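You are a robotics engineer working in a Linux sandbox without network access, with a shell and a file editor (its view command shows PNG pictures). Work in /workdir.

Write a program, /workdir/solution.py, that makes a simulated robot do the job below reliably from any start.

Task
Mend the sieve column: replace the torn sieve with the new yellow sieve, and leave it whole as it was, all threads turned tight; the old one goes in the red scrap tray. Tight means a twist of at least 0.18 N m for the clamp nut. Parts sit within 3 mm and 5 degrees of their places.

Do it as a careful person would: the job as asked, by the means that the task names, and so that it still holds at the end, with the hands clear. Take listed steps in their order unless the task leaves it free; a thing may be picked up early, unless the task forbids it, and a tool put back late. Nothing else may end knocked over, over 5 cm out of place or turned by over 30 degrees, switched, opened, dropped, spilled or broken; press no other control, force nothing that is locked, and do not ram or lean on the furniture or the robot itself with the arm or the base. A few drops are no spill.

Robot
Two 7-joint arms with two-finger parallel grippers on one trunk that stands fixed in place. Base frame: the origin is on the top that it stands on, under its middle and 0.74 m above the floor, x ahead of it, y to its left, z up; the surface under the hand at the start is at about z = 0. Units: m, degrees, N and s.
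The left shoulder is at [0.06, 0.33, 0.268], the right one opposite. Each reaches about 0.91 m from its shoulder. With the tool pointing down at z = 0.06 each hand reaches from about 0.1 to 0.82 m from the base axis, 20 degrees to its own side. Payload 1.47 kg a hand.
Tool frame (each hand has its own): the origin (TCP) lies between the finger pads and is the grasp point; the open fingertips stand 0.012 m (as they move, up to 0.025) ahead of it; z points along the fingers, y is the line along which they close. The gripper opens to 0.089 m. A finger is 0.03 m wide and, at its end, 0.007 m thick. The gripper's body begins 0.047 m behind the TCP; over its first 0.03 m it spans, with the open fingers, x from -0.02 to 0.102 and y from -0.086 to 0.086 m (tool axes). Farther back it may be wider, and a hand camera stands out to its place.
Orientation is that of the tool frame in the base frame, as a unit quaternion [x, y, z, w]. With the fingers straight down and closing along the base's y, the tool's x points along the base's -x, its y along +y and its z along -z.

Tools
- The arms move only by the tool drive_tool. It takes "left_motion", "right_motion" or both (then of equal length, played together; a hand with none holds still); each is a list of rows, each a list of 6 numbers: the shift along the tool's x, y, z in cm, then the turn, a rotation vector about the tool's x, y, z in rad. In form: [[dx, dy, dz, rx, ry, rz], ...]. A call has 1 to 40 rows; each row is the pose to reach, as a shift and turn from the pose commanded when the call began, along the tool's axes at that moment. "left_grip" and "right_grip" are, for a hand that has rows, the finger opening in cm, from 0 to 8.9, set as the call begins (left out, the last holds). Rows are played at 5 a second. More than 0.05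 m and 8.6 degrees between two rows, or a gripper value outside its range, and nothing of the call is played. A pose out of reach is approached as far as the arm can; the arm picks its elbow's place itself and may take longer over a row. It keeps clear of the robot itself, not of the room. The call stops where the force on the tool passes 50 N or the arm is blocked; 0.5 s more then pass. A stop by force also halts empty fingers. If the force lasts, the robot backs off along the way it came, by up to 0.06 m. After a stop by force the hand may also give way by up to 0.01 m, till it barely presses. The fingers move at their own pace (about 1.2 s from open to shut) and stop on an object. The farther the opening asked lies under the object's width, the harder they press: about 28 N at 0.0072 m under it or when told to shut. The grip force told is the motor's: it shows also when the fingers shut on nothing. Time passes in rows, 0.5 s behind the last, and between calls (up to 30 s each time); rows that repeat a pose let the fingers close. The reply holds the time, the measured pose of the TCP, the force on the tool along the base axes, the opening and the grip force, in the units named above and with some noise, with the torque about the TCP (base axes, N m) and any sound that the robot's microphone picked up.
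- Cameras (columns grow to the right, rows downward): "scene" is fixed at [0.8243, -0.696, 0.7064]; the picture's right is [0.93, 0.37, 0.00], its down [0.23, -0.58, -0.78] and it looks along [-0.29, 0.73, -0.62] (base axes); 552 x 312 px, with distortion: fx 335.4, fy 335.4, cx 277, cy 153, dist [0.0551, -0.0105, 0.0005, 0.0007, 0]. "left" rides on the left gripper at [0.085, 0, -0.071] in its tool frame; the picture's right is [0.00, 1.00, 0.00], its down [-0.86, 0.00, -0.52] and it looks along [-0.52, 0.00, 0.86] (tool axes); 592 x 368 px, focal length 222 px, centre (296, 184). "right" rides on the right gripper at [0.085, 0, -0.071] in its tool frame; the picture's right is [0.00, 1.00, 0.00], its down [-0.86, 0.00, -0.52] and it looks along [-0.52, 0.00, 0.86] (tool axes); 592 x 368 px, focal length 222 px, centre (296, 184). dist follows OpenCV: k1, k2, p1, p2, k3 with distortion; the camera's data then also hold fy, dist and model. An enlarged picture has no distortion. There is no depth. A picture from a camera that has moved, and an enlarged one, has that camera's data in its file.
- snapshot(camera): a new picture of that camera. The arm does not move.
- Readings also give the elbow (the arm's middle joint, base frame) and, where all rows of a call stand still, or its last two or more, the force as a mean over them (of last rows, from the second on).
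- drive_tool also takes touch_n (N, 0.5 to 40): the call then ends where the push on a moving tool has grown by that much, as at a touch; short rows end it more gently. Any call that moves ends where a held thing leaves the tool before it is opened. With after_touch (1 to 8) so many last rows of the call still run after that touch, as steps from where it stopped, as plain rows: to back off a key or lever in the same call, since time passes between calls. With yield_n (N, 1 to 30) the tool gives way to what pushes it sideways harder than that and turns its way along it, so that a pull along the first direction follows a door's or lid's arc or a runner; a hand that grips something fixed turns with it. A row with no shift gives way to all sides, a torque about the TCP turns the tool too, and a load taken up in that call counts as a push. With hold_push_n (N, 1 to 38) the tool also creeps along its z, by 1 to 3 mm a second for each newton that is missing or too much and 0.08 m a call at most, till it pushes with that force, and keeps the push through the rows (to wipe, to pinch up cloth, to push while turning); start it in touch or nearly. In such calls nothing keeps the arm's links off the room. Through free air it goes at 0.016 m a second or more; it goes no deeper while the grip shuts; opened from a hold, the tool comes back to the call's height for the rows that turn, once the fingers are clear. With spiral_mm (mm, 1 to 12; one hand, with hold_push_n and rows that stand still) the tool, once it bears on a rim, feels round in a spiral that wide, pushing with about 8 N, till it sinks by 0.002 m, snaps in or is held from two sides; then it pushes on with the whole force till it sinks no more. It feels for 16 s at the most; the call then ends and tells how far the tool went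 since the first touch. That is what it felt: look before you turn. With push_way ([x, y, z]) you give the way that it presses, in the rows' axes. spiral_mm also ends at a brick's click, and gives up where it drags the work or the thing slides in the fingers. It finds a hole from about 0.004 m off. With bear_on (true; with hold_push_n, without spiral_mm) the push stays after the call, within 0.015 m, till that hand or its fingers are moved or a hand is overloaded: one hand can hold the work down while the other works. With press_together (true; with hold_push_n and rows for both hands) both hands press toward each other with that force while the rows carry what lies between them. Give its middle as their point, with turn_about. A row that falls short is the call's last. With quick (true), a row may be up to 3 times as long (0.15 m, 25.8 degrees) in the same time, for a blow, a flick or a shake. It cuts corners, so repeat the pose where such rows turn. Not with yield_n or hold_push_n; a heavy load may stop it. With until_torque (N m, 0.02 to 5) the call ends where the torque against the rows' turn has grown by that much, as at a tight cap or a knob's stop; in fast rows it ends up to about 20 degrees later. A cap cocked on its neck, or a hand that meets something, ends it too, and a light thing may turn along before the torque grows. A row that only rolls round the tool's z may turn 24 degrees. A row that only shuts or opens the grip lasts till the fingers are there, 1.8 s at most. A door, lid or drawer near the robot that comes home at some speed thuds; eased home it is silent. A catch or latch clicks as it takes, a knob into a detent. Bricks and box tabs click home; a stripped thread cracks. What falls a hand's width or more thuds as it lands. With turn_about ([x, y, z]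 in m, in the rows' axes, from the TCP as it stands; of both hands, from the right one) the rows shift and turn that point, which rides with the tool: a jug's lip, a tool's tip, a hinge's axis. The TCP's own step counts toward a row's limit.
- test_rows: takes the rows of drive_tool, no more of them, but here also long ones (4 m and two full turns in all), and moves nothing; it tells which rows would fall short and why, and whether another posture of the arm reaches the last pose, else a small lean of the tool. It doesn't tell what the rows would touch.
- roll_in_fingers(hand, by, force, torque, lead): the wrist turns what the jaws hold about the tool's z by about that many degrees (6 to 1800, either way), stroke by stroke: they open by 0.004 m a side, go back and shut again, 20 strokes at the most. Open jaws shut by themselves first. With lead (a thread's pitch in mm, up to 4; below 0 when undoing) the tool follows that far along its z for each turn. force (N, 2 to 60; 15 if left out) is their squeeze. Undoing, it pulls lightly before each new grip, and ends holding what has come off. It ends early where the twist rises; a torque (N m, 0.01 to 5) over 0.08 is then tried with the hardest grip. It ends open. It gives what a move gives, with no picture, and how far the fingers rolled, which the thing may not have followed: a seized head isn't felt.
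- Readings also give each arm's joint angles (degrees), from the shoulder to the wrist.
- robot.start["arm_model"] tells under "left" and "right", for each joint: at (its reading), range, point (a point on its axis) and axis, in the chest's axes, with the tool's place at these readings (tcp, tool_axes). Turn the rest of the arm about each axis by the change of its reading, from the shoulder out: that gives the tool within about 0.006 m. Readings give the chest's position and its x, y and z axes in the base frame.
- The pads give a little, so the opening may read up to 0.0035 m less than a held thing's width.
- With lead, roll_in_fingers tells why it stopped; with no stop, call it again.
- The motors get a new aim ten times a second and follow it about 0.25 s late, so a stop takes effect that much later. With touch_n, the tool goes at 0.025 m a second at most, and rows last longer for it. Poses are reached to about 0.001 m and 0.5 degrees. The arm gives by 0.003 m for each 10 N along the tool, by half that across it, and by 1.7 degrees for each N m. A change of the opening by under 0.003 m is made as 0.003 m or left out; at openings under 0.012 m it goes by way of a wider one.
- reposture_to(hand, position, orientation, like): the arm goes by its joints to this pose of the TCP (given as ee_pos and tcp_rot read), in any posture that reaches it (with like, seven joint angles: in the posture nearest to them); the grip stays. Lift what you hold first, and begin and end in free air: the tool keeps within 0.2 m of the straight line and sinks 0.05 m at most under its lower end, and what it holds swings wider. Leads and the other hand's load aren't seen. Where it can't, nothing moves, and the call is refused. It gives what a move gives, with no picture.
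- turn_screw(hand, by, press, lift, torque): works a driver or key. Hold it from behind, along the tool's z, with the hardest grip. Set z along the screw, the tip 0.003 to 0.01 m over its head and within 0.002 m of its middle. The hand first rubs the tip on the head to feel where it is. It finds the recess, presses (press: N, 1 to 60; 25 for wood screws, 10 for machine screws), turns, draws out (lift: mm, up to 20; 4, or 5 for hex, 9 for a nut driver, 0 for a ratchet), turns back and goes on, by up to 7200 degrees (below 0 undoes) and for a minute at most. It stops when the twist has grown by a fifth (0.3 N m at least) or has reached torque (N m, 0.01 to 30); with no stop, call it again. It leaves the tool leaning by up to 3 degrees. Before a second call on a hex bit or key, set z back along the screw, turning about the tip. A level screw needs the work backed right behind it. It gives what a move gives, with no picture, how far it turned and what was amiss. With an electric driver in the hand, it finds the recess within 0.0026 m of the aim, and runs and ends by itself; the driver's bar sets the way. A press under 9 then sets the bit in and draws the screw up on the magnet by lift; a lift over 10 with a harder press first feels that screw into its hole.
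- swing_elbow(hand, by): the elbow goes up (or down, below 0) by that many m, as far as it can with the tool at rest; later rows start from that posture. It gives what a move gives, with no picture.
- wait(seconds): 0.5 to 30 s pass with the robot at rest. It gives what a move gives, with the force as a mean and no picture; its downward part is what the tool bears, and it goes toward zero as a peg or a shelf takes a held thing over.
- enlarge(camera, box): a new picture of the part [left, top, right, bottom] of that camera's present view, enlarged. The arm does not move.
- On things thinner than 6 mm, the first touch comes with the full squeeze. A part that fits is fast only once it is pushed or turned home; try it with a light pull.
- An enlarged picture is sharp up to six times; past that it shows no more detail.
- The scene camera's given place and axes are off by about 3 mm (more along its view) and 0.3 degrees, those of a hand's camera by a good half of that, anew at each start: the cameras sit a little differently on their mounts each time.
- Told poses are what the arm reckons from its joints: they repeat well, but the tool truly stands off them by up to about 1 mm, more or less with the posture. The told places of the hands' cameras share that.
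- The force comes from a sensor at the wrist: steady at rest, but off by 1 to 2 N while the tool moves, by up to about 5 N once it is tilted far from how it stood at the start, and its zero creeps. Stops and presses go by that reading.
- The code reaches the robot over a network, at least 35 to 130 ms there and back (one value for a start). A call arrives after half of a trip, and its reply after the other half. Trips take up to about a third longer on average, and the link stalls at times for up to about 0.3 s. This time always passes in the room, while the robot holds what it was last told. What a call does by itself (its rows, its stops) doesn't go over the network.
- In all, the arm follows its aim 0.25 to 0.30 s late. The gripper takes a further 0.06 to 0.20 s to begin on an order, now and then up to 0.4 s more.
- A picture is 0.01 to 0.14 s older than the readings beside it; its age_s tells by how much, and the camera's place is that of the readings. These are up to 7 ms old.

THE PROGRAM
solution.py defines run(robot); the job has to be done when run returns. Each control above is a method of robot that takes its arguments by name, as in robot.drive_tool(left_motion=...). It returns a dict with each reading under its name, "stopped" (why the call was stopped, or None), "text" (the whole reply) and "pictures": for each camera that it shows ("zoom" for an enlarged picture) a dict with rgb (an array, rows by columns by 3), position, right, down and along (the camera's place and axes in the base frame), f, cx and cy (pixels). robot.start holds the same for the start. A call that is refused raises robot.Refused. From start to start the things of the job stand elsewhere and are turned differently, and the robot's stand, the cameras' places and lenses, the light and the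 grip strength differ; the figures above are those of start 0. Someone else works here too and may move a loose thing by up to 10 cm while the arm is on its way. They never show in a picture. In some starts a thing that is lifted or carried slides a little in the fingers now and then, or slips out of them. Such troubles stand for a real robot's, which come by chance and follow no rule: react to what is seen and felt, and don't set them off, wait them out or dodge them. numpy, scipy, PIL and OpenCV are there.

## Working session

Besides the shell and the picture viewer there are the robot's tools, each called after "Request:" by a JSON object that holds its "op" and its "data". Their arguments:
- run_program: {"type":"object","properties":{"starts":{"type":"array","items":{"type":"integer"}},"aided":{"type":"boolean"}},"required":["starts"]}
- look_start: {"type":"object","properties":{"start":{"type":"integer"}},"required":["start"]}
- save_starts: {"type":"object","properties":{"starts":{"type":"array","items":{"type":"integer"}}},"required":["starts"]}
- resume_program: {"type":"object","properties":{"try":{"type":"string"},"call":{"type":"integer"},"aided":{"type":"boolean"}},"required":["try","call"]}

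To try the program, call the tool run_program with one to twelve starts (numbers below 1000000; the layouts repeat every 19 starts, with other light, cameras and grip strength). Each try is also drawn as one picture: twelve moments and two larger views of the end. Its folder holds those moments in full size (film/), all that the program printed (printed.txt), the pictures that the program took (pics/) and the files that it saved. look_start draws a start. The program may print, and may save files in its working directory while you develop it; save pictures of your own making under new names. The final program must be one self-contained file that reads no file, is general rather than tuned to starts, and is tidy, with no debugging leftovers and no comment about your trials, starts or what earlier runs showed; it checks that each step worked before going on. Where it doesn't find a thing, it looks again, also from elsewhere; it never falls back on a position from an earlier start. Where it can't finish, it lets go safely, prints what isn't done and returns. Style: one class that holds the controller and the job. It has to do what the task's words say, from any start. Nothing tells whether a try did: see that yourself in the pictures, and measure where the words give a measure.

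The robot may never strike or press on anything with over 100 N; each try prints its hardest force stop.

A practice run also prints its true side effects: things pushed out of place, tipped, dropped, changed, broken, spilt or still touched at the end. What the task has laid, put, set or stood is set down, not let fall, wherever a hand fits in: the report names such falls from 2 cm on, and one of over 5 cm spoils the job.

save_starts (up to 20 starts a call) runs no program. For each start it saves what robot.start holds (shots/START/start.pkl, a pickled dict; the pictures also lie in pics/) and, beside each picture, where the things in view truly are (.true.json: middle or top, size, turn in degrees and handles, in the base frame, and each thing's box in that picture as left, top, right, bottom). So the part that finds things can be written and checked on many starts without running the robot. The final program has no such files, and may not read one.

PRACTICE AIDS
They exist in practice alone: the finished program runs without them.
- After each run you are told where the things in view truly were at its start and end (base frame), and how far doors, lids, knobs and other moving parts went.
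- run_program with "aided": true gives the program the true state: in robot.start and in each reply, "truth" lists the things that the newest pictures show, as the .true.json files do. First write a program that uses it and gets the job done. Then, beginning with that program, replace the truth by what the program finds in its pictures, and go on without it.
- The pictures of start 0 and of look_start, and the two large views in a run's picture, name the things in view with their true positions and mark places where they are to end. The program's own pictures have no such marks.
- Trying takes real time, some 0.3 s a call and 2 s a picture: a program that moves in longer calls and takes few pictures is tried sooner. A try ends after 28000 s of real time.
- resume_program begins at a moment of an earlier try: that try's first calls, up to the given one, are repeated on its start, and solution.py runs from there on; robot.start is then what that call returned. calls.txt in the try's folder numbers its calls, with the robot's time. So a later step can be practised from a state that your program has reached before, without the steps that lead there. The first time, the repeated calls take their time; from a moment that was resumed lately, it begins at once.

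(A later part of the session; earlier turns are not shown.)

```bash
cd /workdir && sed -n 420,780p p2.py
```

```text
            part.T, part.seated, part.label_known = self.clamp.T @ part.seat, True, True
        views = [self.view_of(picture, camera) for camera, picture in self.robot.start['pictures'].items()]
        for self.hand, side in SIDES.items():
            self.roll(side * self.reading[f'{self.hand}_joint angles'][-1] / 2)
        for stations in ([(.47, .24, 40), (.5, .16, 200)], [(.55, .1, 100), (.45, .4, 280)]):
            for self.hand, side in SIDES.items():
                for x, y, winding in stations:
                    position = np.array([x, side * y, .32])
                    self.travel(pointing_down(position, self.bearing(position) + side * winding), .06)
                    views.append(self.snapshot())
                self.withdraw()
            views.append(self.snapshot('scene'))
            if self.find_clamp(views):
                for part in self.parts[1:]:
                    part.lost = False
                if self.find_tray(views) and self.find_new_sieve(views):
                    self.map_ground([view for view in views if view.camera != 'scene'])
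                    return
        raise RuntimeError('the column, the tray or the new sieve is not to be seen')

    def calibrate(self):
        """Looks at the clamp from both sides, which tells how the hand's camera really sits."""
        for _ in range(2):
            shape, members = self.assembly()
            top = self.clamp.T[:3, 3] + .2 * UP
            sides = [heading(self.clamp.T[:3, 0]) + side for side in (90, -90)]
            ahead = abs(wrap(sides[0] - self.bearing(top), 180))
            sides = [yaw + max(0, WINDING[0] + 5 - ahead) * np.sign(wrap(sides[0] - self.bearing(top), 180)) for yaw in sides]
            views = []
            for yaw in sorted(sides, key=lambda yaw: abs((yaw - self.bearing(top)) % 360 - self.winding(self.aim))):
                self.hover_over(top, [yaw])
                views += self.pictures_of_clamp()
            views = self.past(views, *members)
            T, quality, mount = fit(views, shape, self.clamp.T, [.01, .01, 0, 0, 0, .05], .008, np.zeros(6))
            if quality > .55:
                if not self.mounts:
                    T = self.facing_front(views, T)
                self.mounts[self.hand] = mount
                self.place_clamp(T)
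                return
            self.find_clamp([self.snapshot(), self.snapshot('scene')])
        raise RuntimeError('the clamp is not where it seemed to be')

    @staticmethod
    def facing_front(views, T):
        """The clamp's pose turned so that the sieves' labels face its -y."""
        votes = sum(label_votes(view, T @ pose(z * UP)) for view in views for z in (.038, .062, .11))
        return T if votes[250:290].sum() >= votes[70:110].sum() else T @ pose(yaw=180)

    def measure_clamp(self):
        for _ in range(2):
            views = self.pictures_of_clamp()
            T, quality, _ = fit(self.past(views, self.clamp), BASE, self.clamp.T, [.004, .004, 0, 0, 0, .03])
            if quality > .5:
                self.place_clamp(T)
                return
            if not self.find_clamp([views[0], self.snapshot('scene')]):
                break
        raise RuntimeError('the clamp is not where it was')

    def measure(self, part):
        """Fits the part's pose to new pictures. Returns whether it is there."""
        views = self.past(self.pictures_of(part), part)
        spin = .1 if part.kind == 'bar' or 5 < tilt(part.T) < 175 else 0
        T, quality = fit(views, part.shape, part.T, [.01, .01, .004, .05, .05, spin], .006)[:2]
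        for by in circle(.008, 0, 6) if quality < .7 else []:
            other = fit(views, part.shape, shifted(part.T, by), [.01, .01, .004, .05, .05, spin], .006)[:2]
            T, quality = other if other[1] > quality + .03 else (T, quality)
        if quality > .55:
            self.settle(part, T, quality, views)
        return quality > .55

    def settle(self, part, T, quality, views):
        """Takes the pose as the part's, or the level one if that fits about as well."""
        if tilt(T) < 8:
            level, as_good, _ = fit(views, part.shape, levelled(T), [.002, .002, .002, 0, 0, .1 * (part.kind == 'bar')], .0015)
            T = level if as_good > quality - .07 or tilt(T) < 2 else T
        part.T, part.lost = T, False
        self.judge_seat(part)

    def judge_seat(self, part):
        local = inverse(self.clamp.T @ part.seat) @ part.T
        part.seated = bool(norm(local[:2, 3]) < .003 and -.002 < local[2, 3] < part.rest + .0025 and tilt(local) < 4
                           and (part.kind != 'bar' or abs(wrap(heading(local[:3, 0]), 180)) < 2))

    def measure_hold(self):
        """Fits how the load sits in the fingers to new pictures. Returns whether it was seen."""
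        part = self.load
        views = self.past(self.pictures_of(part), part)
        T, quality, _ = fit(views, part.shape, part.T, [.003, .0005, .004, .005, .05, .005], .005, pivot=self.tool())
        for sunk, pitch in product((0, .006, .012, .018), (-24, -12, 0, 12, 24)) if quality < .7 else []:
            other = fit(views, part.shape, self.tool() @ pose(sunk * UP) @ turned(ACROSS, pitch) @ self.hold,
                        [.004, .0005, .005, .02, .15, .02], .005, pivot=self.tool())[:2]
            T, quality = other if other[1] > quality + .03 else (T, quality)
        if quality > .45:
            part.T, self.hold = T, inverse(self.tool()) @ T
        return quality > .45

    def read_label(self, part):
        """Looks round the sieve for its label, and turns the sieve's pose so that the label faces -y."""
        votes = np.zeros(360)
        window = np.clip((LABEL + 1.5 - np.abs(wrap(np.arange(360) - np.arange(360)[:, None]))) / 3, 0, 1)
        top = part.T[:3, 3] + .03 * UP
        facing = heading(part.T[:3, 1]) if part.label_known else tool_yaw(self.aim)
        for _ in range(5):
            self.hover_over(top, self.nearest_yaw(top, facing) + np.array([0, -10, 10]), .045)
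            if not self.measure(part):
                raise RuntimeError(f'the {part.name} has moved')
            votes += label_votes(self.past(self.pictures_of(part), part)[0], part.T)
            label = (window @ votes).argmax()
            if (window @ votes)[label] > LABEL:
                break
            unseen = (window @ (votes == 0)).argmax()
            facing = heading(part.T[:3, 0]) + 180 + (label if (window @ votes)[label] > 5 else unseen)
        if (window @ votes)[label] > 5:
            part.T = part.T @ pose(yaw=label + 90)
        part.label_known = True

    def nearest_yaw(self, position, yaw):
        """The yaw nearest to this one that the wrist can take there."""
        bearing = self.bearing(position)
        return bearing + np.clip((yaw - bearing) % 360, WINDING[0] + 1, WINDING[1] - 1)

    def locate(self, part):
        """Looks at the part where it should be. Returns whether it is there."""
        top = middle(part) * (1, 1, 0) + heights(part)[1] * UP
        if norm((self.aim[:3, 3] - top)[:2]) > .015 or not .02 < self.aim[2, 3] - top[2] < .14 \
                or self.opening() < part.width + .01:
            self.hover_over(top, opening=part.width + .018)
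        if top[2] > .08:
            self.measure_clamp()
        if not self.measure(part):
            self.lose(part)
        return not part.lost

    # ------------------------------------------------------------ searching for what is lost

    @staticmethod
    def likely_poses(part, views, turns, spots, blur):
        """For each of the part's attitudes and each cluster of spots under it, the best pose with its support."""
        results = []
        clusters = np.unique((spots - spots.min(0)) // .08, axis=0, return_inverse=True)[1].ravel()
        paint = np.vstack([circle(.029, z, 8) for z in (.01, .026)])
        for cluster in range(clusters.max() + 1):
            centre = spots[clusters == cluster].mean(0)
            shifts = spots[clusters == cluster] - centre
            near = [view for view in views if (np.abs(project(view, centre) / view.size - .5) < .55).all()]
            for T in (shifted(turn, centre) for turn in turns if near):
                support = np.array([edge_support(view, part.shape, T, shifts, blur) for view in near])
                if part.colour:
                    support *= np.clip([colour_share(view, part.colour, apply(T, paint) + shifts[:, None]) / .4
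                                        for view in near], .1, 1)
                support = np.sort(support, 0)[-2:].sum(0) / 2
                results.append((support.max(), shifted(T, shifts[support.argmax()])))
        return sorted(results, key=lambda result: -result[0])

    def suspects(self, part, views):
        """Poses on the ground and on top of the column at which the views show something like the part."""
        ground = TABLE[::2, ::2][ndimage.binary_dilation(self.ground, iterations=8)[::2, ::2]] + .004 * UP
        top = max([part.T[2, 3] + part.skin[:, 2].max() for part in self.parts if part.seated and part.kind != 'nut']
                  + [.092])
        aloft = apply(self.clamp.T, block((.08 if part.kind == 'nut' else .03, .03, .03), .006) + top * UP)
        turns = attitudes(part, part.lies, range(0, 180, 5) if part.kind == 'bar' else range(0, 360, 60))
        views = [unexplained(view, self.things()) for view in views]
        results = sum((self.likely_poses(part, views, turns, spots, .005) for spots in (ground, aloft)), [])
        return [T for support, T in sorted(results, key=lambda result: -result[0]) if support > .08]

    def recognise(self, part, views, guess):
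        """The pose near the guess that fits the part to the views best, and how well."""
        if part.kind == 'bar':
            turns = attitudes(part, range(-18, 19, 6), heading(guess[:3, 0]) + np.arange(-6, 7, 3))
        else:
            turns = attitudes(part, range(0, 181, 15), range(0, 360, 30))
        spots = block((.016, .016, .012), .004) + middle(part, guess) * (1, 1, 0) + heights(part, guess)[0] * UP
        best, starts = (guess, 0.), self.likely_poses(part, views, turns, spots[spots[:, 2] > -.003], .003)
        views = self.past(views)
        for upper in (True, False):
            for start in [T for _, T in starts if (tilt(T) < 90) == upper][:6]:
                T, quality, _ = fit(views, part.shape, start, [.006, .006, .006, .2, .2, .2], .004)
                if part.colour:
                    quality *= min(1, painted(views, part.colour, T) / .6)
                taken = any(norm(middle(other) - middle(part, T)) < .012 for other in self.parts if not other.lost)
                if quality > best[1] and heights(part, T)[0] > -.004 and not taken:
                    best = T, quality
        return best

    def confirm(self, part, guess):
        """Looks closely from two sides at a suspect. Returns whether it is the part."""
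        self.use(self.best_hand(middle(part, guess) + .09 * UP))
        views, yaws = [], None
        for least in (.4, .6):
            self.hover_over(middle(part, guess), yaws, above=.08, opening=.075)
            views += self.close_ups([middle(part, guess)], .03 + part.skin[:, 0].max())
            guess, quality = self.recognise(part, views, guess)
            if quality < least:
                return False
            yaws = tool_yaw(self.aim) + np.arange(90, 271, 15)
        self.settle(part, guess, quality, self.past(views))
        return True

    def search(self, part):
        """Looks for a lost part from above: round where it was last seen, then all over the table."""
        self.call('wait', seconds=2)
        last, seen = middle(part), []
        stations = [np.array([x, y, 0]) for x, y in ((.55, 0), (.45, -.2), (.45, .2), (.55, -.42), (.55, .42))]
        for station in [last] + sorted(stations, key=lambda station: norm(station - last)):
            station = np.r_[np.clip(station[:2], (.42, -.5), (.58, .5)), .23]
            self.use(self.best_hand(station + .04 * UP))
            views = [self.snapshot('scene')]
            for winding in (60, 180, 300)[::1 if self.winding(self.aim) < 180 else -1]:
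                self.hover_over(station, [self.bearing(station) + winding], opening=.075)
                views.append(self.snapshot())
            suspects = self.suspects(part, views)
            for _ in range(4):
                suspects = [T for T in suspects if all(norm(middle(part, T) - place) > .025 for place in seen)]
                if not suspects:
                    break
                seen.append(middle(part, suspects[0]))
                if self.spare_reach(self.best_hand(seen[-1] + .1 * UP), seen[-1] + .1 * UP) > -.05 \
                        and self.confirm(part, suspects[0]):
                    self.map_ground(views[1:])
                    return
        raise LookupError(f'the {part.name} is not to be found')

    # ------------------------------------------------------------ planning

    def grasps(self, part):
        """Tool poses that hold an upright part."""
        yaws = (0, 180) if part.kind == 'bar' else heading(self.clamp.T[:3, 0]) - heading(part.T[:3, 0]) + np.arange(0, 360, 15)
        return [part.T @ pointing_down((part.tip + fingertip(part.width)) * UP, yaw) for yaw in yaws]

    @staticmethod
    def before(grasp):
        """Where the hand comes from; a leaning hand comes from farther off, to get under overhangs."""
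        return grasp @ pose((-.045 if tilt(grasp) > 170 else -.07) * UP)

    def gap_on_way(self, part, grasp, opening):
        """The least gap for the hand on its way down to the grasp."""
        before = self.before(grasp)
        poses = [grasp, (grasp + before) / 2] + [shifted(before, rise * UP) for rise in np.arange(0, .21 - before[2, 3], .03)]
        return self.clearance(poses[:3 if tilt(grasp) > 170 else None] + [before], opening, part)

    def free_spots(self, part, near, hands, count=4, apart=.03):
        """Poses for the part on the bare table, in reach of these hands, the best first."""
        bare = self.table.copy()
        for thing in self.things(part):
            corners = (apply(thing.T, thing.skin)[:, 1::-1] - TABLE[0, 0, 1::-1]) / CELL
            bare &= cv2.fillConvexPoly(np.ones(bare.shape, np.uint8), cv2.convexHull(corners.astype(np.int32)), 0) > 0
        room = (CELL * ndimage.distance_transform_edt(bare)).astype(np.float32)
        places = TABLE[::3, ::3][room[::3, ::3] > .02]
        places = places[[min(self.spare_reach(hand, p + .12 * UP) for hand in hands) > .02 for p in places]]
        radius, spots = part.skin[:, 1].max(), []
        for yaw in range(0, 180, 15) if part.kind == 'bar' else [0]:
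            spine = apply(pose(yaw=yaw), np.outer(np.linspace(-1, 1, 9), (part.skin[:, 0].max() - radius, 0, 0)))
            gaps = lookup(room, ((places[:, None] + spine)[..., 1::-1] - TABLE[0, 0, 1::-1]) / CELL).min(1) - radius
            tall = lookup(self.tall_distance, (places[:, 1::-1] - TABLE[0, 0, 1::-1]) / CELL)
            costs = norm((places - near)[:, :2], axis=1) + 5 * (.04 - gaps).clip(0) + 2 * (.1 - tall).clip(0)
            spots += [(cost, pose(place, yaw)) for cost, place, gap in zip(costs, places, gaps) if gap > .008]
        chosen = []
        for _, T in sorted(spots, key=lambda pair: pair[0]):
            if all(norm((T - other)[:3, 3]) > apart for other in chosen):
                chosen.append(T)
            if len(chosen) == count:
                break
        return chosen

    def spins(self, part, T):
        """The poses at T that do equally well for the part."""
        return [T @ pose(yaw=yaw) for yaw in range(0, 360, 180 if part.kind == 'bar' else 15)]

    def plan(self, part, goals):
        """Chooses a grasp and one of the goals, the earlier the better, so that the hand has room at both."""
        options, gaps = [], {}
        for grasp in self.grasps(part) if tilt(part.T) < 20 else []:
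            if not self.reachable(grasp):
                continue
            for rank, goal in goals:
                there = goal @ inverse(part.T) @ grasp
                if self.reachable(there):
                    turns = abs(self.winding(grasp) - self.winding(self.aim)) + 2 * abs(self.winding(there) - self.winding(grasp))
                    options.append((.05 * rank + turns / 1500, (grasp, there, goal)))

        def gap_at(T):
            key = T.round(4).tobytes()
            if key not in gaps:
                gaps[key] = self.gap_on_way(part, T, part.width + .018)
            return gaps[key]

        choice = self.cheapest(options, lambda option: min(gap_at(option[0]), gap_at(option[1])), 0)
        return choice and (choice[0], choice[2])

    def ways_to_turn(self, part, stages):
        """Grasps across a part that lies anyhow, each with an attitude to let it go in, the best first."""
        starts = self.spins(part, part.T)
        if part.kind != 'bar':
            flat = part.T @ pose(yaw=heading(-part.T[2, :2]))
            starts = [T for T in self.spins(part, flat)[::2] if abs(T[2, 1]) < .2]
        tip, floor, ways = fingertip(part.girth), min(heights(part)[0], .01), []
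        bites = np.array(list(product(np.arange(-.012, .0121, .002), [0], np.arange(.003, .0111, .002))))
        corners = bites[:, None] + [(-.015, 0, 0), (.015, 0, 0)]
        for start, (penalty, pitch), sign in product(starts, stages, (1, -1)):
            now = np.degrees(np.arctan2(-start[2, 0], start[2, 2]))
            end = lying(part, sign * pitch, 0)
            for lean in range(LEAN[0], LEAN[1] + 1, 5):
                later = lean + wrap(sign * pitch - now)
                if not LEAN[0] <= later <= LEAN[1] or (sign < 0 and pitch % 180 == 0):
                    continue
                tips = pose(part.waist * UP) @ turned(ACROSS, 180 + lean - now)
                below = (.0015 - apply(end @ tips, corners)[..., 2].min(1)).clip(0)
                costs = 40 * (below - np.minimum(bites[:, 2], .015 - np.abs(bites[:, 0]))) - 2 * bites[:, 2]
                costs[(apply(start @ tips, corners)[..., 2].min(1) < floor + .0012) | (below > .005)] = np.inf
                if costs.min() < np.inf:
                    hold = tips @ pose(bites[costs.argmin()] - tip * UP)
                    strain = sum(max(a / LEAN[0], a / LEAN[1]) ** 2 for a in (lean, later)) / 8
                    ways.append((penalty + costs.min() + strain + abs(self.winding(start @ hold) - 180) / 2000,
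                                 start, start @ hold, shifted(end, below[costs.argmin()] * UP)))
        return [way[1:] for way in sorted(ways, key=lambda way: way[0])]

    def plan_turn(self, part, spots, stages):
        """Chooses how to take a part that lies anyhow, and where to let it go; the robot checks the whole way."""
        def gap_at(T):
            return self.clearance([shifted(T, rise * UP) for rise in (0, .03, .06, .1, .14)], part.girth + .018, part)

        for start, grasp, end in self.ways_to_turn(part, stages):
            if not self.reachable(grasp) or self.gap_on_way(part, grasp, part.girth + .018) < .001:
                continue
            hold = inverse(grasp) @ start
            goals = [(rank, pose(spot[:3, 3], yaw + heading(spot[:3, 0])) @ end) for rank, spot in enumerate(spots)
                     for yaw in range(0, 360, 180 if part.kind == 'bar' else 30)]
            options = [(.04 * rank + abs(self.winding(T @ inverse(hold)) - self.winding(grasp)) / 500, T)
                       for rank, T in goals if self.reachable(T @ inverse(hold))]
            for _ in range(3):
                goal = self.cheapest(options, lambda T: gap_at(T @ inverse(hold)), .004)
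                if goal is None:
                    break
                if self.can_follow(grasp, goal @ inverse(hold), part, hold):
                    part.T = start
                    return grasp, goal
                options = [(cost, T) for cost, T in options if angle_between(T, goal) > 40]
        raise RuntimeError(f'the hand has no room to take the {part.name}')

    def can_follow(self, grasp, there, part, hold):
        """Whether the arm can go to the grasp and carry the part on from it."""
        try:
            before = self.before(grasp)
            path = self.along(self.route(self.aim, before, part.girth + .018) + [grasp]
                              + self.route(before, shifted(there, .025 * UP), part.girth, part, hold) + [there], .04)
            rows = self.rows(path[::-(len(path) // 40 + 1)][::-1])
            return 'every row is in reach' in self.robot.test_rows(**rows)['text']
        except (RuntimeError, self.robot.Refused):
            return False

    # ------------------------------------------------------------ handling

    def lose(self, part):
        part.lost, part.seated, part.label_known = True, False, False

    def lose_load(self):
        part, self.load, self.hold = self.load, None, None
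        self.lose(part)
        part.fell = True
```

```bash
cd /workdir && sed -n 780,1080p p2.py; cat p9.py
```

```text
        part.fell = True
        raise RuntimeError(f'the {part.name} slipped out of the fingers')

    def take(self, part, grasp, width):
        """Grips the part, after a last look from close by, and lifts it clear of its place."""
        self.travel(self.before(grasp), width + .018)
        hold = inverse(grasp) @ part.T
        if not self.measure(part):
            raise RuntimeError(f'the {part.name} has moved')
        grasp = part.T @ inverse(hold)
        self.glide(self.before(grasp))
        if self.glide(grasp, .005, touch=5):
            if (inverse(self.tool()) @ grasp)[2, 3] > .002:
                self.glide(self.before(grasp))
                raise RuntimeError(f'the fingers met something at the {part.name}')
            self.glide(shifted(self.tool(), .0015 * UP))
        self.set_fingers(0)
        if abs(self.opening() - width) > .005:
            raise RuntimeError(f'the fingers did not close on the {part.name}')
        hold = inverse(self.tool()) @ part.T
        hold[1, 3] = (inverse(grasp) @ part.T)[1, 3]
        foot = heights(part)[0]
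        rise = max(.012, part.seat[2, 3] + part.entry + .006 - foot if foot > .06 else 0)
        self.load, self.hold = part, hold
        if self.glide(shifted(self.aim, rise * UP), .002, touch=5):
            self.glide(grasp, .002, touch=10)
            self.load = self.hold = None
            part.screwed = part.kind == 'nut'
            raise RuntimeError(f'the {part.name} does not come free')
        part.seated = part.screwed = False
        if tilt(grasp) < 170:
            self.glide(shifted(self.before(grasp), rise * UP), .005, touch=8)
        self.measure_hold()

    def carry(self, goal, above):
        """Brings the load over its goal. Returns whether it is seen in the fingers there."""
        self.travel(shifted(goal @ inverse(self.hold), above * UP))
        return self.measure_hold()

    def lower(self, goal, touch):
        """Lowers the load toward the goal till it touches. Returns how high above the goal it then is."""
        self.glide(shifted(goal @ inverse(self.hold), -.004 * UP), .0015, touch)
        return self.load.T[2, 3] - goal[2, 3]

    def release(self):
        part, self.load, self.hold = self.load, None, None
        self.set_fingers(self.opening() + .018)
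        self.glide(shifted(self.aim, .045 * UP))
        self.judge_seat(part)
        part.fell = False

    def set_down(self, goal):
        seen = self.carry(goal, .025)
        self.glide(shifted(goal @ inverse(self.hold), (.012 if seen else .025) * UP))
        if self.lower(goal, 3) > .0125 and seen:
            self.glide(shifted(self.aim, .02 * UP))
            self.table &= norm(TABLE - goal[:3, 3] * (1, 1, 0), axis=-1) > .04
            raise RuntimeError(f'something is in the way of the {self.load.name}')
        self.release()

    def insert(self, goal):
        """Sets the load into its seat; where it catches on the edge, it tries a little to each side."""
        part = self.load
        seat = inverse(self.clamp.T) @ shifted(goal, part.rest * UP)
        entry = part.entry - part.rest
        aside = self.clamp.T[:3, 1] * (.03 if part.kind == 'bar' else 0)
        seen = self.carry(shifted(self.clamp.T @ seat, aside), entry + .015)
        self.measure_clamp()
        for nudge in [(0, 0, 0)] + list(circle(.0015, 0, 4)):
            goal = shifted(self.clamp.T @ seat, nudge)
            tool = goal @ inverse(self.hold)
            if not seen or self.clearance([tool, shifted(tool, .02 * UP)], self.opening(), part) < -.001:
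                raise RuntimeError(f'the {part.name} sits too far askew in the fingers')
            self.glide(shifted(tool, max((self.aim - tool)[2, 3], entry + .005) * UP))
            self.glide(shifted(tool, (entry + .003) * UP))
            if self.lower(goal, 3) < .002 or self.lower(goal, 4) < .002:
                self.release()
                return
            self.glide(shifted(tool, (entry + .008) * UP), .004)
            seen = self.measure_hold()
        raise RuntimeError(f'the {part.name} does not go home')

    def let_go(self):
        """Leaves the hand empty and raised; what it holds is set down on a free spot."""
        for _ in range(3):
            try:
                if self.load:
                    self.set_aside()
                elif self.aim[2, 3] < .25:
                    self.set_fingers(min(.089, max(.044, self.opening() + .012 * (self.opening() < .07))))
                    self.glide(shifted(self.aim, .05 * UP), .005, touch=10)
                return
            except RuntimeError:
                pass

    def set_aside(self):
        """Sets the load down on a free spot, in the resting attitude nearest to the one that it has."""
        part = self.load
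        axis = part.T[:3, 2] * (1, 1, 0) + 1e-9 * AHEAD
        pitch = min(part.lies, key=lambda pitch: abs(pitch - tilt(part.T)))
        T = levelled(part.T, np.sin(np.radians(pitch)) * axis / norm(axis) + np.cos(np.radians(pitch)) * UP)
        T = pose(yaw=-heading(T[:3, 0])) @ shifted(T, -middle(part, T) * (1, 1, 0) - heights(part, T)[0] * UP)
        goals = [goal @ T for spot in self.free_spots(part, part.T[:3, 3], [self.hand]) for goal in self.spins(part, spot)]
        options = [(norm((T - part.T)[:3, 3]) + abs(self.winding(T @ inverse(self.hold)) - self.winding(self.aim)) / 1000, T)
                   for T in goals if self.reachable(T @ inverse(self.hold))]
        goal = self.cheapest(options, lambda T: self.clearance([T @ inverse(self.hold)], self.opening() + .018, part), -1)
        if goal is None:
            raise RuntimeError(f'there is no room for the {part.name}')
        self.set_down(goal)

    # ------------------------------------------------------------ the nuts

    def rise_of(self, nut):
        return nut.T[2, 3] - nut.seat[2, 3]

    def nut_grasp(self, nut, yaw):
        height = self.rise_of(nut) + nut.tip + fingertip(nut.width)
        return pointing_down(apply(self.clamp.T @ nut.seat, height * UP), yaw)

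    def come_round(self, nut, winding):
        """Brings the open fingers round the nut on its rod, with the wrist wound so far."""
        yaw = self.bearing(nut.T[:3, 3]) + winding
        self.travel(shifted(self.nut_grasp(nut, yaw), .035 * UP), .044)
        self.measure_clamp()
        self.glide(shifted(self.nut_grasp(nut, yaw), .03 * UP))
        if self.glide(self.nut_grasp(nut, yaw), .005, touch=5):
            raise RuntimeError('the fingers met something at the clamp nut')

    def leave_nut(self):
        self.set_fingers(.044)
        self.glide(pointing_down(self.aim[:3, 3] + .04 * UP, tool_yaw(self.aim)))

    def spin(self, nut, turns):
        """Turns the nut stroke by stroke, down the rod till it meets the bar or (below 0) up."""
        stroke = np.sign(turns) * (WINDING[1] - WINDING[0] - 4)
        self.come_round(nut, 180 + stroke / 2)
        for done in range(int(np.ceil(turns * 360 / stroke))):
            if done:
                self.roll(-stroke, grip=.042)
                if done % 3 == 0:
                    self.measure_clamp()
                self.glide(self.nut_grasp(nut, tool_yaw(self.aim)))
            home = self.roll(stroke, PITCH * stroke / 360, 0, **({'until_torque': .1} if turns > 0 else {}))
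            if abs(self.opening() - nut.width) > .005:
                raise RuntimeError('the fingers did not close on the clamp nut')
            if home:
                break
            rise = np.clip(self.rise_of(nut) - PITCH * stroke / 360, 0, THREAD)
            nut.T = shifted(nut.T, (rise - self.rise_of(nut)) * UP)
        self.leave_nut()

    def unscrew(self, nut):
        self.spin(nut, -max(.8, (THREAD - self.rise_of(nut)) / PITCH + .3))
        nut.screwed = False

    def tighten(self, nut):
        """Runs the nut down its rod and tries it with the full torque."""
        nut.screwed = True
        if self.rise_of(nut) > .0012:
            self.spin(nut, min(3.2, self.rise_of(nut) / PITCH + 1))
            return False
        self.come_round(nut, 270)
        for _ in range(4):
            self.call('roll_in_fingers', hand=self.hand, by=180, force=30, torque=TORQUE, lead=1000 * PITCH)
            self.aim = self.tool()
            tight = 'rose to the torque' in self.reading['text']
            if tight:
                break
        self.leave_nut()
        return tight and self.measure(nut) and nut.seated and self.rise_of(nut) < .0012

    # ------------------------------------------------------------ the job

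    def best_hand(self, *positions):
        """The hand that reaches all these positions best; the working hand is preferred."""
        return max(SIDES, key=lambda hand: min(self.spare_reach(hand, *positions), .045) + .015 * (hand == self.hand))

    def attend(self, part, goal=None):
        """Brings the best hand over the part and looks at it. Returns whether that hand reaches the goal, too."""
        for _ in range(3):
            if part.lost:
                self.search(part)
            here = part.T[:3, 3] * (1, 1, 0) + max(part.T[2, 3] + .09, .13) * UP
            both = [here] if goal is None else [here, goal + .09 * UP]
            reaches = self.spare_reach(self.best_hand(*both), *both) > 0
            self.use(self.best_hand(*both) if reaches else self.best_hand(here))
            if self.hand not in self.mounts and max(position[2] for position in both) > .17 \
                    and self.spare_reach(self.hand, self.clamp.T[:3, 3] + .24 * UP) > .002:
                self.calibrate()
            if self.locate(part):
                return reaches
        raise RuntimeError(f'the {part.name} does not stay where it is seen')

    def turn(self, part, spots, stages):
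        """Takes a part that lies anyhow and sets it down at the best of the (penalty, tilt) stages."""
        grasp, goal = self.plan_turn(part, spots, stages)
        part.label_known = False
        self.take(part, grasp, part.girth)
        self.set_down(goal)
        if tilt(goal) > 1:
            self.lose(part)
            self.confirm(part, part.T)

    def move(self, part, goals, put):
        """Takes the part to one of the (rank, pose) goals; if it lies badly, it is first set right."""
        choice = self.plan(part, goals)
        if choice:
            self.take(part, choice[0], part.width)
            put(choice[1])
        else:
            now = tilt(part.T)
            self.turn(part, self.free_spots(part, middle(part), [self.hand], 12, .05),
                      [(pitch / 150 + (pitch > 55) + 2 * (pitch > now - 10), pitch) for pitch in part.stages if pitch < now + 20])

    def park(self, part, near=None, hands=None):
        spots = self.free_spots(part, part.T[:3, 3] if near is None else near, hands or [self.hand])
        self.move(part, [(rank, T) for rank, spot in enumerate(spots) for T in self.spins(part, spot)], self.set_down)

    def take_off(self, part):
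        """One step toward having the part off the clamp. Each such step returns whether its work is done."""
        self.attend(part)
        if not part.seated and heights(part)[1] < .075:
            return True
        if part.seated and part.screwed:
            self.unscrew(part)
        else:
            self.park(part)
        return False

    def scrap(self, part):
        reaches = self.attend(part, self.tray.T[:3, 3] + .03 * UP)
        if reaches:
            self.find_tray([self.snapshot(), self.snapshot('scene')])
        floor = shifted(self.tray.T, .004 * UP)
        if np.abs(apply(inverse(floor), middle(part))[:2]).max() < .052 and heights(part)[0] < .008 \
                and min(abs(tilt(part.T) - pitch) for pitch in part.lies) < 8 and not part.fell:
            return True
        if not reaches:
            self.park(part, floor[:3, 3], SIDES)
        elif tilt(part.T) < 20:
            self.move(part, [(0, T) for T in self.spins(part, floor)], self.set_down)
        else:
            self.turn(part, [floor], [(.3 * (pitch == 90), pitch) for pitch in part.lies])
        return False

    def put_on(self, part):
        reaches = self.attend(part, (self.clamp.T @ part.seat)[:3, 3])
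        if part.kind == 'sieve' and tilt(part.T) < 20 and (part.seated or not part.label_known):
            self.read_label(part)
        seat = self.clamp.T @ part.seat
        if part.seated and (part.kind != 'sieve' or abs(heading((inverse(seat) @ part.T)[:3, 0])) < 4):
            return True
        if reaches:
            self.move(part, [(0, T) for T in ([seat] if part.kind == 'sieve' else self.spins(part, seat))], self.insert)
        else:
            self.park(part, seat[:3, 3], SIDES)
        return False

    def screw_on(self, nut):
        if nut.seated:
            self.attend(nut)
            return nut.seated and self.tighten(nut)
        self.put_on(nut)
        return False

    def persist(self, step, part):
        trouble, setbacks = 'it took too many tries', 0
        for _ in range(30):
            try:
                if step(part):
                    return
            except RuntimeError as setback:
                trouble, setbacks = setback, setbacks + 1
                self.let_go()
                if setbacks > 12 or self.load:
                    break
        raise RuntimeError(trouble)

    def run(self):
        steps = [('take off', self.take_off, part) for part in self.nuts + [self.bar, self.cover, self.red]] \
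            + [('scrap', self.scrap, self.torn)] \
            + [('put on', self.put_on, part) for part in (self.new, self.red, self.cover, self.bar)] \
            + [('screw on', self.screw_on, nut) for nut in self.nuts] \
            + [('check on', self.scrap, self.torn)]
        try:
            self.survey()
            while steps:
                self.persist(*steps[0][1:])
                steps.pop(0)
        except (RuntimeError, LookupError) as trouble:
            print(f'Stopped: {trouble}. Not done: ' + ', '.join(f'{verb} the {part.name}' for verb, _, part in steps))
        self.let_go()
        try:
            self.withdraw()
        except RuntimeError as trouble:
            print(f'The hand is not back at rest: {trouble}')


def run(robot):
    SieveJob(robot).run()


# ---- dev wrapper (not part of the final program)
import time as _time, traceback as _tb, pickle as _pk
np.set_printoptions(precision=4, suppress=True, linewidth=200)
_L = SimpleNamespace(f=None, depth=0, n=0, job=None, truth=[], pics=0, t0=_time.time())
def _log(*a):
    print('%4d p%-3d %6.1f %s' % (_L.n, _L.pics, _L.job.reading['time'] if _L.job else 0, ' ' * _L.depth), *a, file=_L.f, flush=True)
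def _s(x):
    if isinstance(x, np.ndarray) and x.shape == (4, 4):
        return '<%.4f %.4f %.4f y%.1f t%.1f>' % (*x[:3, 3], tool_yaw(x) if x[2, 2] < -.3 else heading(x[:3, 0]), min(tilt(x), 180 - tilt(x)) if x[2, 2] < -.999 else tilt(x))
    if isinstance(x, SimpleNamespace): return getattr(x, 'name', 'ns')
    if isinstance(x, tuple): return '(' + ','.join(map(_s, x)) + ')'
    if isinstance(x, list): return 'list%d' % len(x)
    if isinstance(x, (float, np.floating)): return '%.4g' % x
    return str(x)[:60]
def _truth(name, T):
    c = [t for t in _L.truth if t['name'] == name.replace('clamp', 'sieve clamp') * (name == 'clamp') + name * (name != 'clamp') and 'centre' in t]
    if not c: return ''
    t = min(c, key=lambda t: norm(np.array(t['centre']) - T[:3, 3]))
    h = {'clamp': .091, 'clamp nut': .0105, 'clamp bar': .005, 'sieve cover': .0115}.get(name, .015)
    return 'TRUE d=%s yaw %s tilt %s' % (np.round((apply(T, h * UP) - t['centre']) * 1e3, 1), t['yaw'], t['tilt'])
def _wrap(name):
    f = getattr(SieveJob, name)
    def g(self, *a, **k):
        _L.job = self; quiet = name in ('measure', 'measure_clamp', 'measure_hold', 'plan', 'lower', 'travel', 'recognise', 'suspects', 'plan_turn', 'can_follow')
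        if not quiet: _log(name, self.hand, *map(_s, a))
        _L.depth += 1
        try: r = f(self, *a, **k)
        except RuntimeError as e:
            if not getattr(e, 'seen', 0): _log('!!', name, str(e)[:120]); e.seen = 1
            raise
        finally: _L.depth -= 1
        if name == 'measure': _log(name, a[0].name, r, _s(a[0].T), 'seated' * a[0].seated, _truth(a[0].name, a[0].T))
        elif name in ('measure_clamp', 'calibrate'): _log(name, _s(self.clamp.T), _truth('clamp', self.clamp.T), self.mounts[self.hand] * 1e3 if name == 'calibrate' else '')
        elif name == 'measure_hold': _log(name, r, self.hold[:3, 3] * 1e3, self.hold[:3, 2], _truth(self.load.name, self.load.T))
        elif name == 'lower': _log(name, _s(r), self.reading[self.hand + '_contact_force'], (self.tool() - a[0] @ inverse(self.hold))[:2, 3] * 1e3)
        elif name == 'travel': _log(name, _s(a[0]), (self.tool() - a[0])[:3, 3] * 1e3, 'q7', self.reading[self.hand + '_joint angles'][6], 'elb %.2f' % self.reading[self.hand + '_elbow'][2])
        elif name == 'suspects':
            c = [t['centre'] for t in _L.truth if t['name'] == a[0].name and 'centre' in t]
            _log(name, len(r), [round(1e3 * min([norm(middle(a[0], T) - x) for x in c] + [9])) for T in r[:8]], np.round(c, 3).tolist())
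        elif name == 'recognise': _log(name, _s(r), _truth(a[0].name, r[0]))
        elif r is not None: _log(name, '->', _s(r))
        return r
    setattr(SieveJob, name, g)
for _n in 'survey calibrate measure measure_clamp measure_hold read_label search plan take release set_down insert lower let_go spin tighten take_off scrap put_on screw_on travel turn confirm recognise suspects plan_turn can_follow set_aside'.split():
    if hasattr(SieveJob, _n): _wrap(_n)
_fit = fit
def fit(views, shape, T, freedom, reach=.004, mount=None, pivot=None):
    r = _fit(views, shape, T, freedom, reach, mount, pivot)
    if reach > .001 and freedom[3] < .2 and freedom[4] < .15: _log('  fit q%.2f' % r[1], len(views), (r[0] - T)[:3, 3] * 1e3)
    return r
class _Proxy:
    def __init__(s, r): s.r = r; s.start = r.start; s.Refused = r.Refused
    def __getattr__(s, name):
        def g(**k):
            r = getattr(s.r, name)(**k); _L.n += 1; _L.pics += name in ('snapshot', 'enlarge')
            if r.get('truth'):
                names = {t['name'] for t in r['truth']}
                _L.truth = r['truth'] + [t for t in _L.truth if t['name'] not in names]
            if name == 'test_rows': _log('TEST', r['text'][:300])
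            elif name == 'roll_in_fingers': _log('ROLL', ' | '.join(l for l in r['text'].split('\n') if not l.startswith(('left_', 'right_', 'chest', 'time')))[:200])
            elif r.get('stopped') and "row's line" not in r['stopped']: _log('STOP', r['stopped'][:100])
            if 'heard' in r['text']: _log('HEARD', r['text'].split('heard')[1][:40].split('\n')[0])
            return r
        return g
def _main(job): job.run()
def run(robot):
    _L.f = open('log.txt', 'w'); job = SieveJob(_Proxy(robot))
    try: _main(job)
    except Exception:
        _log(_tb.format_exc()); print(_tb.format_exc()[-700:])
    m = np.dstack([job.table * 255, job.ground * 120, (job.tall_distance < 0) * 255]).astype(np.uint8)[::-1, ::-1]
    cv2.imwrite('map_dev.png', m); _log('END real %.0f cpu %.0f' % (_time.time() - _L.t0, _time.process_time())); _L.f.close()
```

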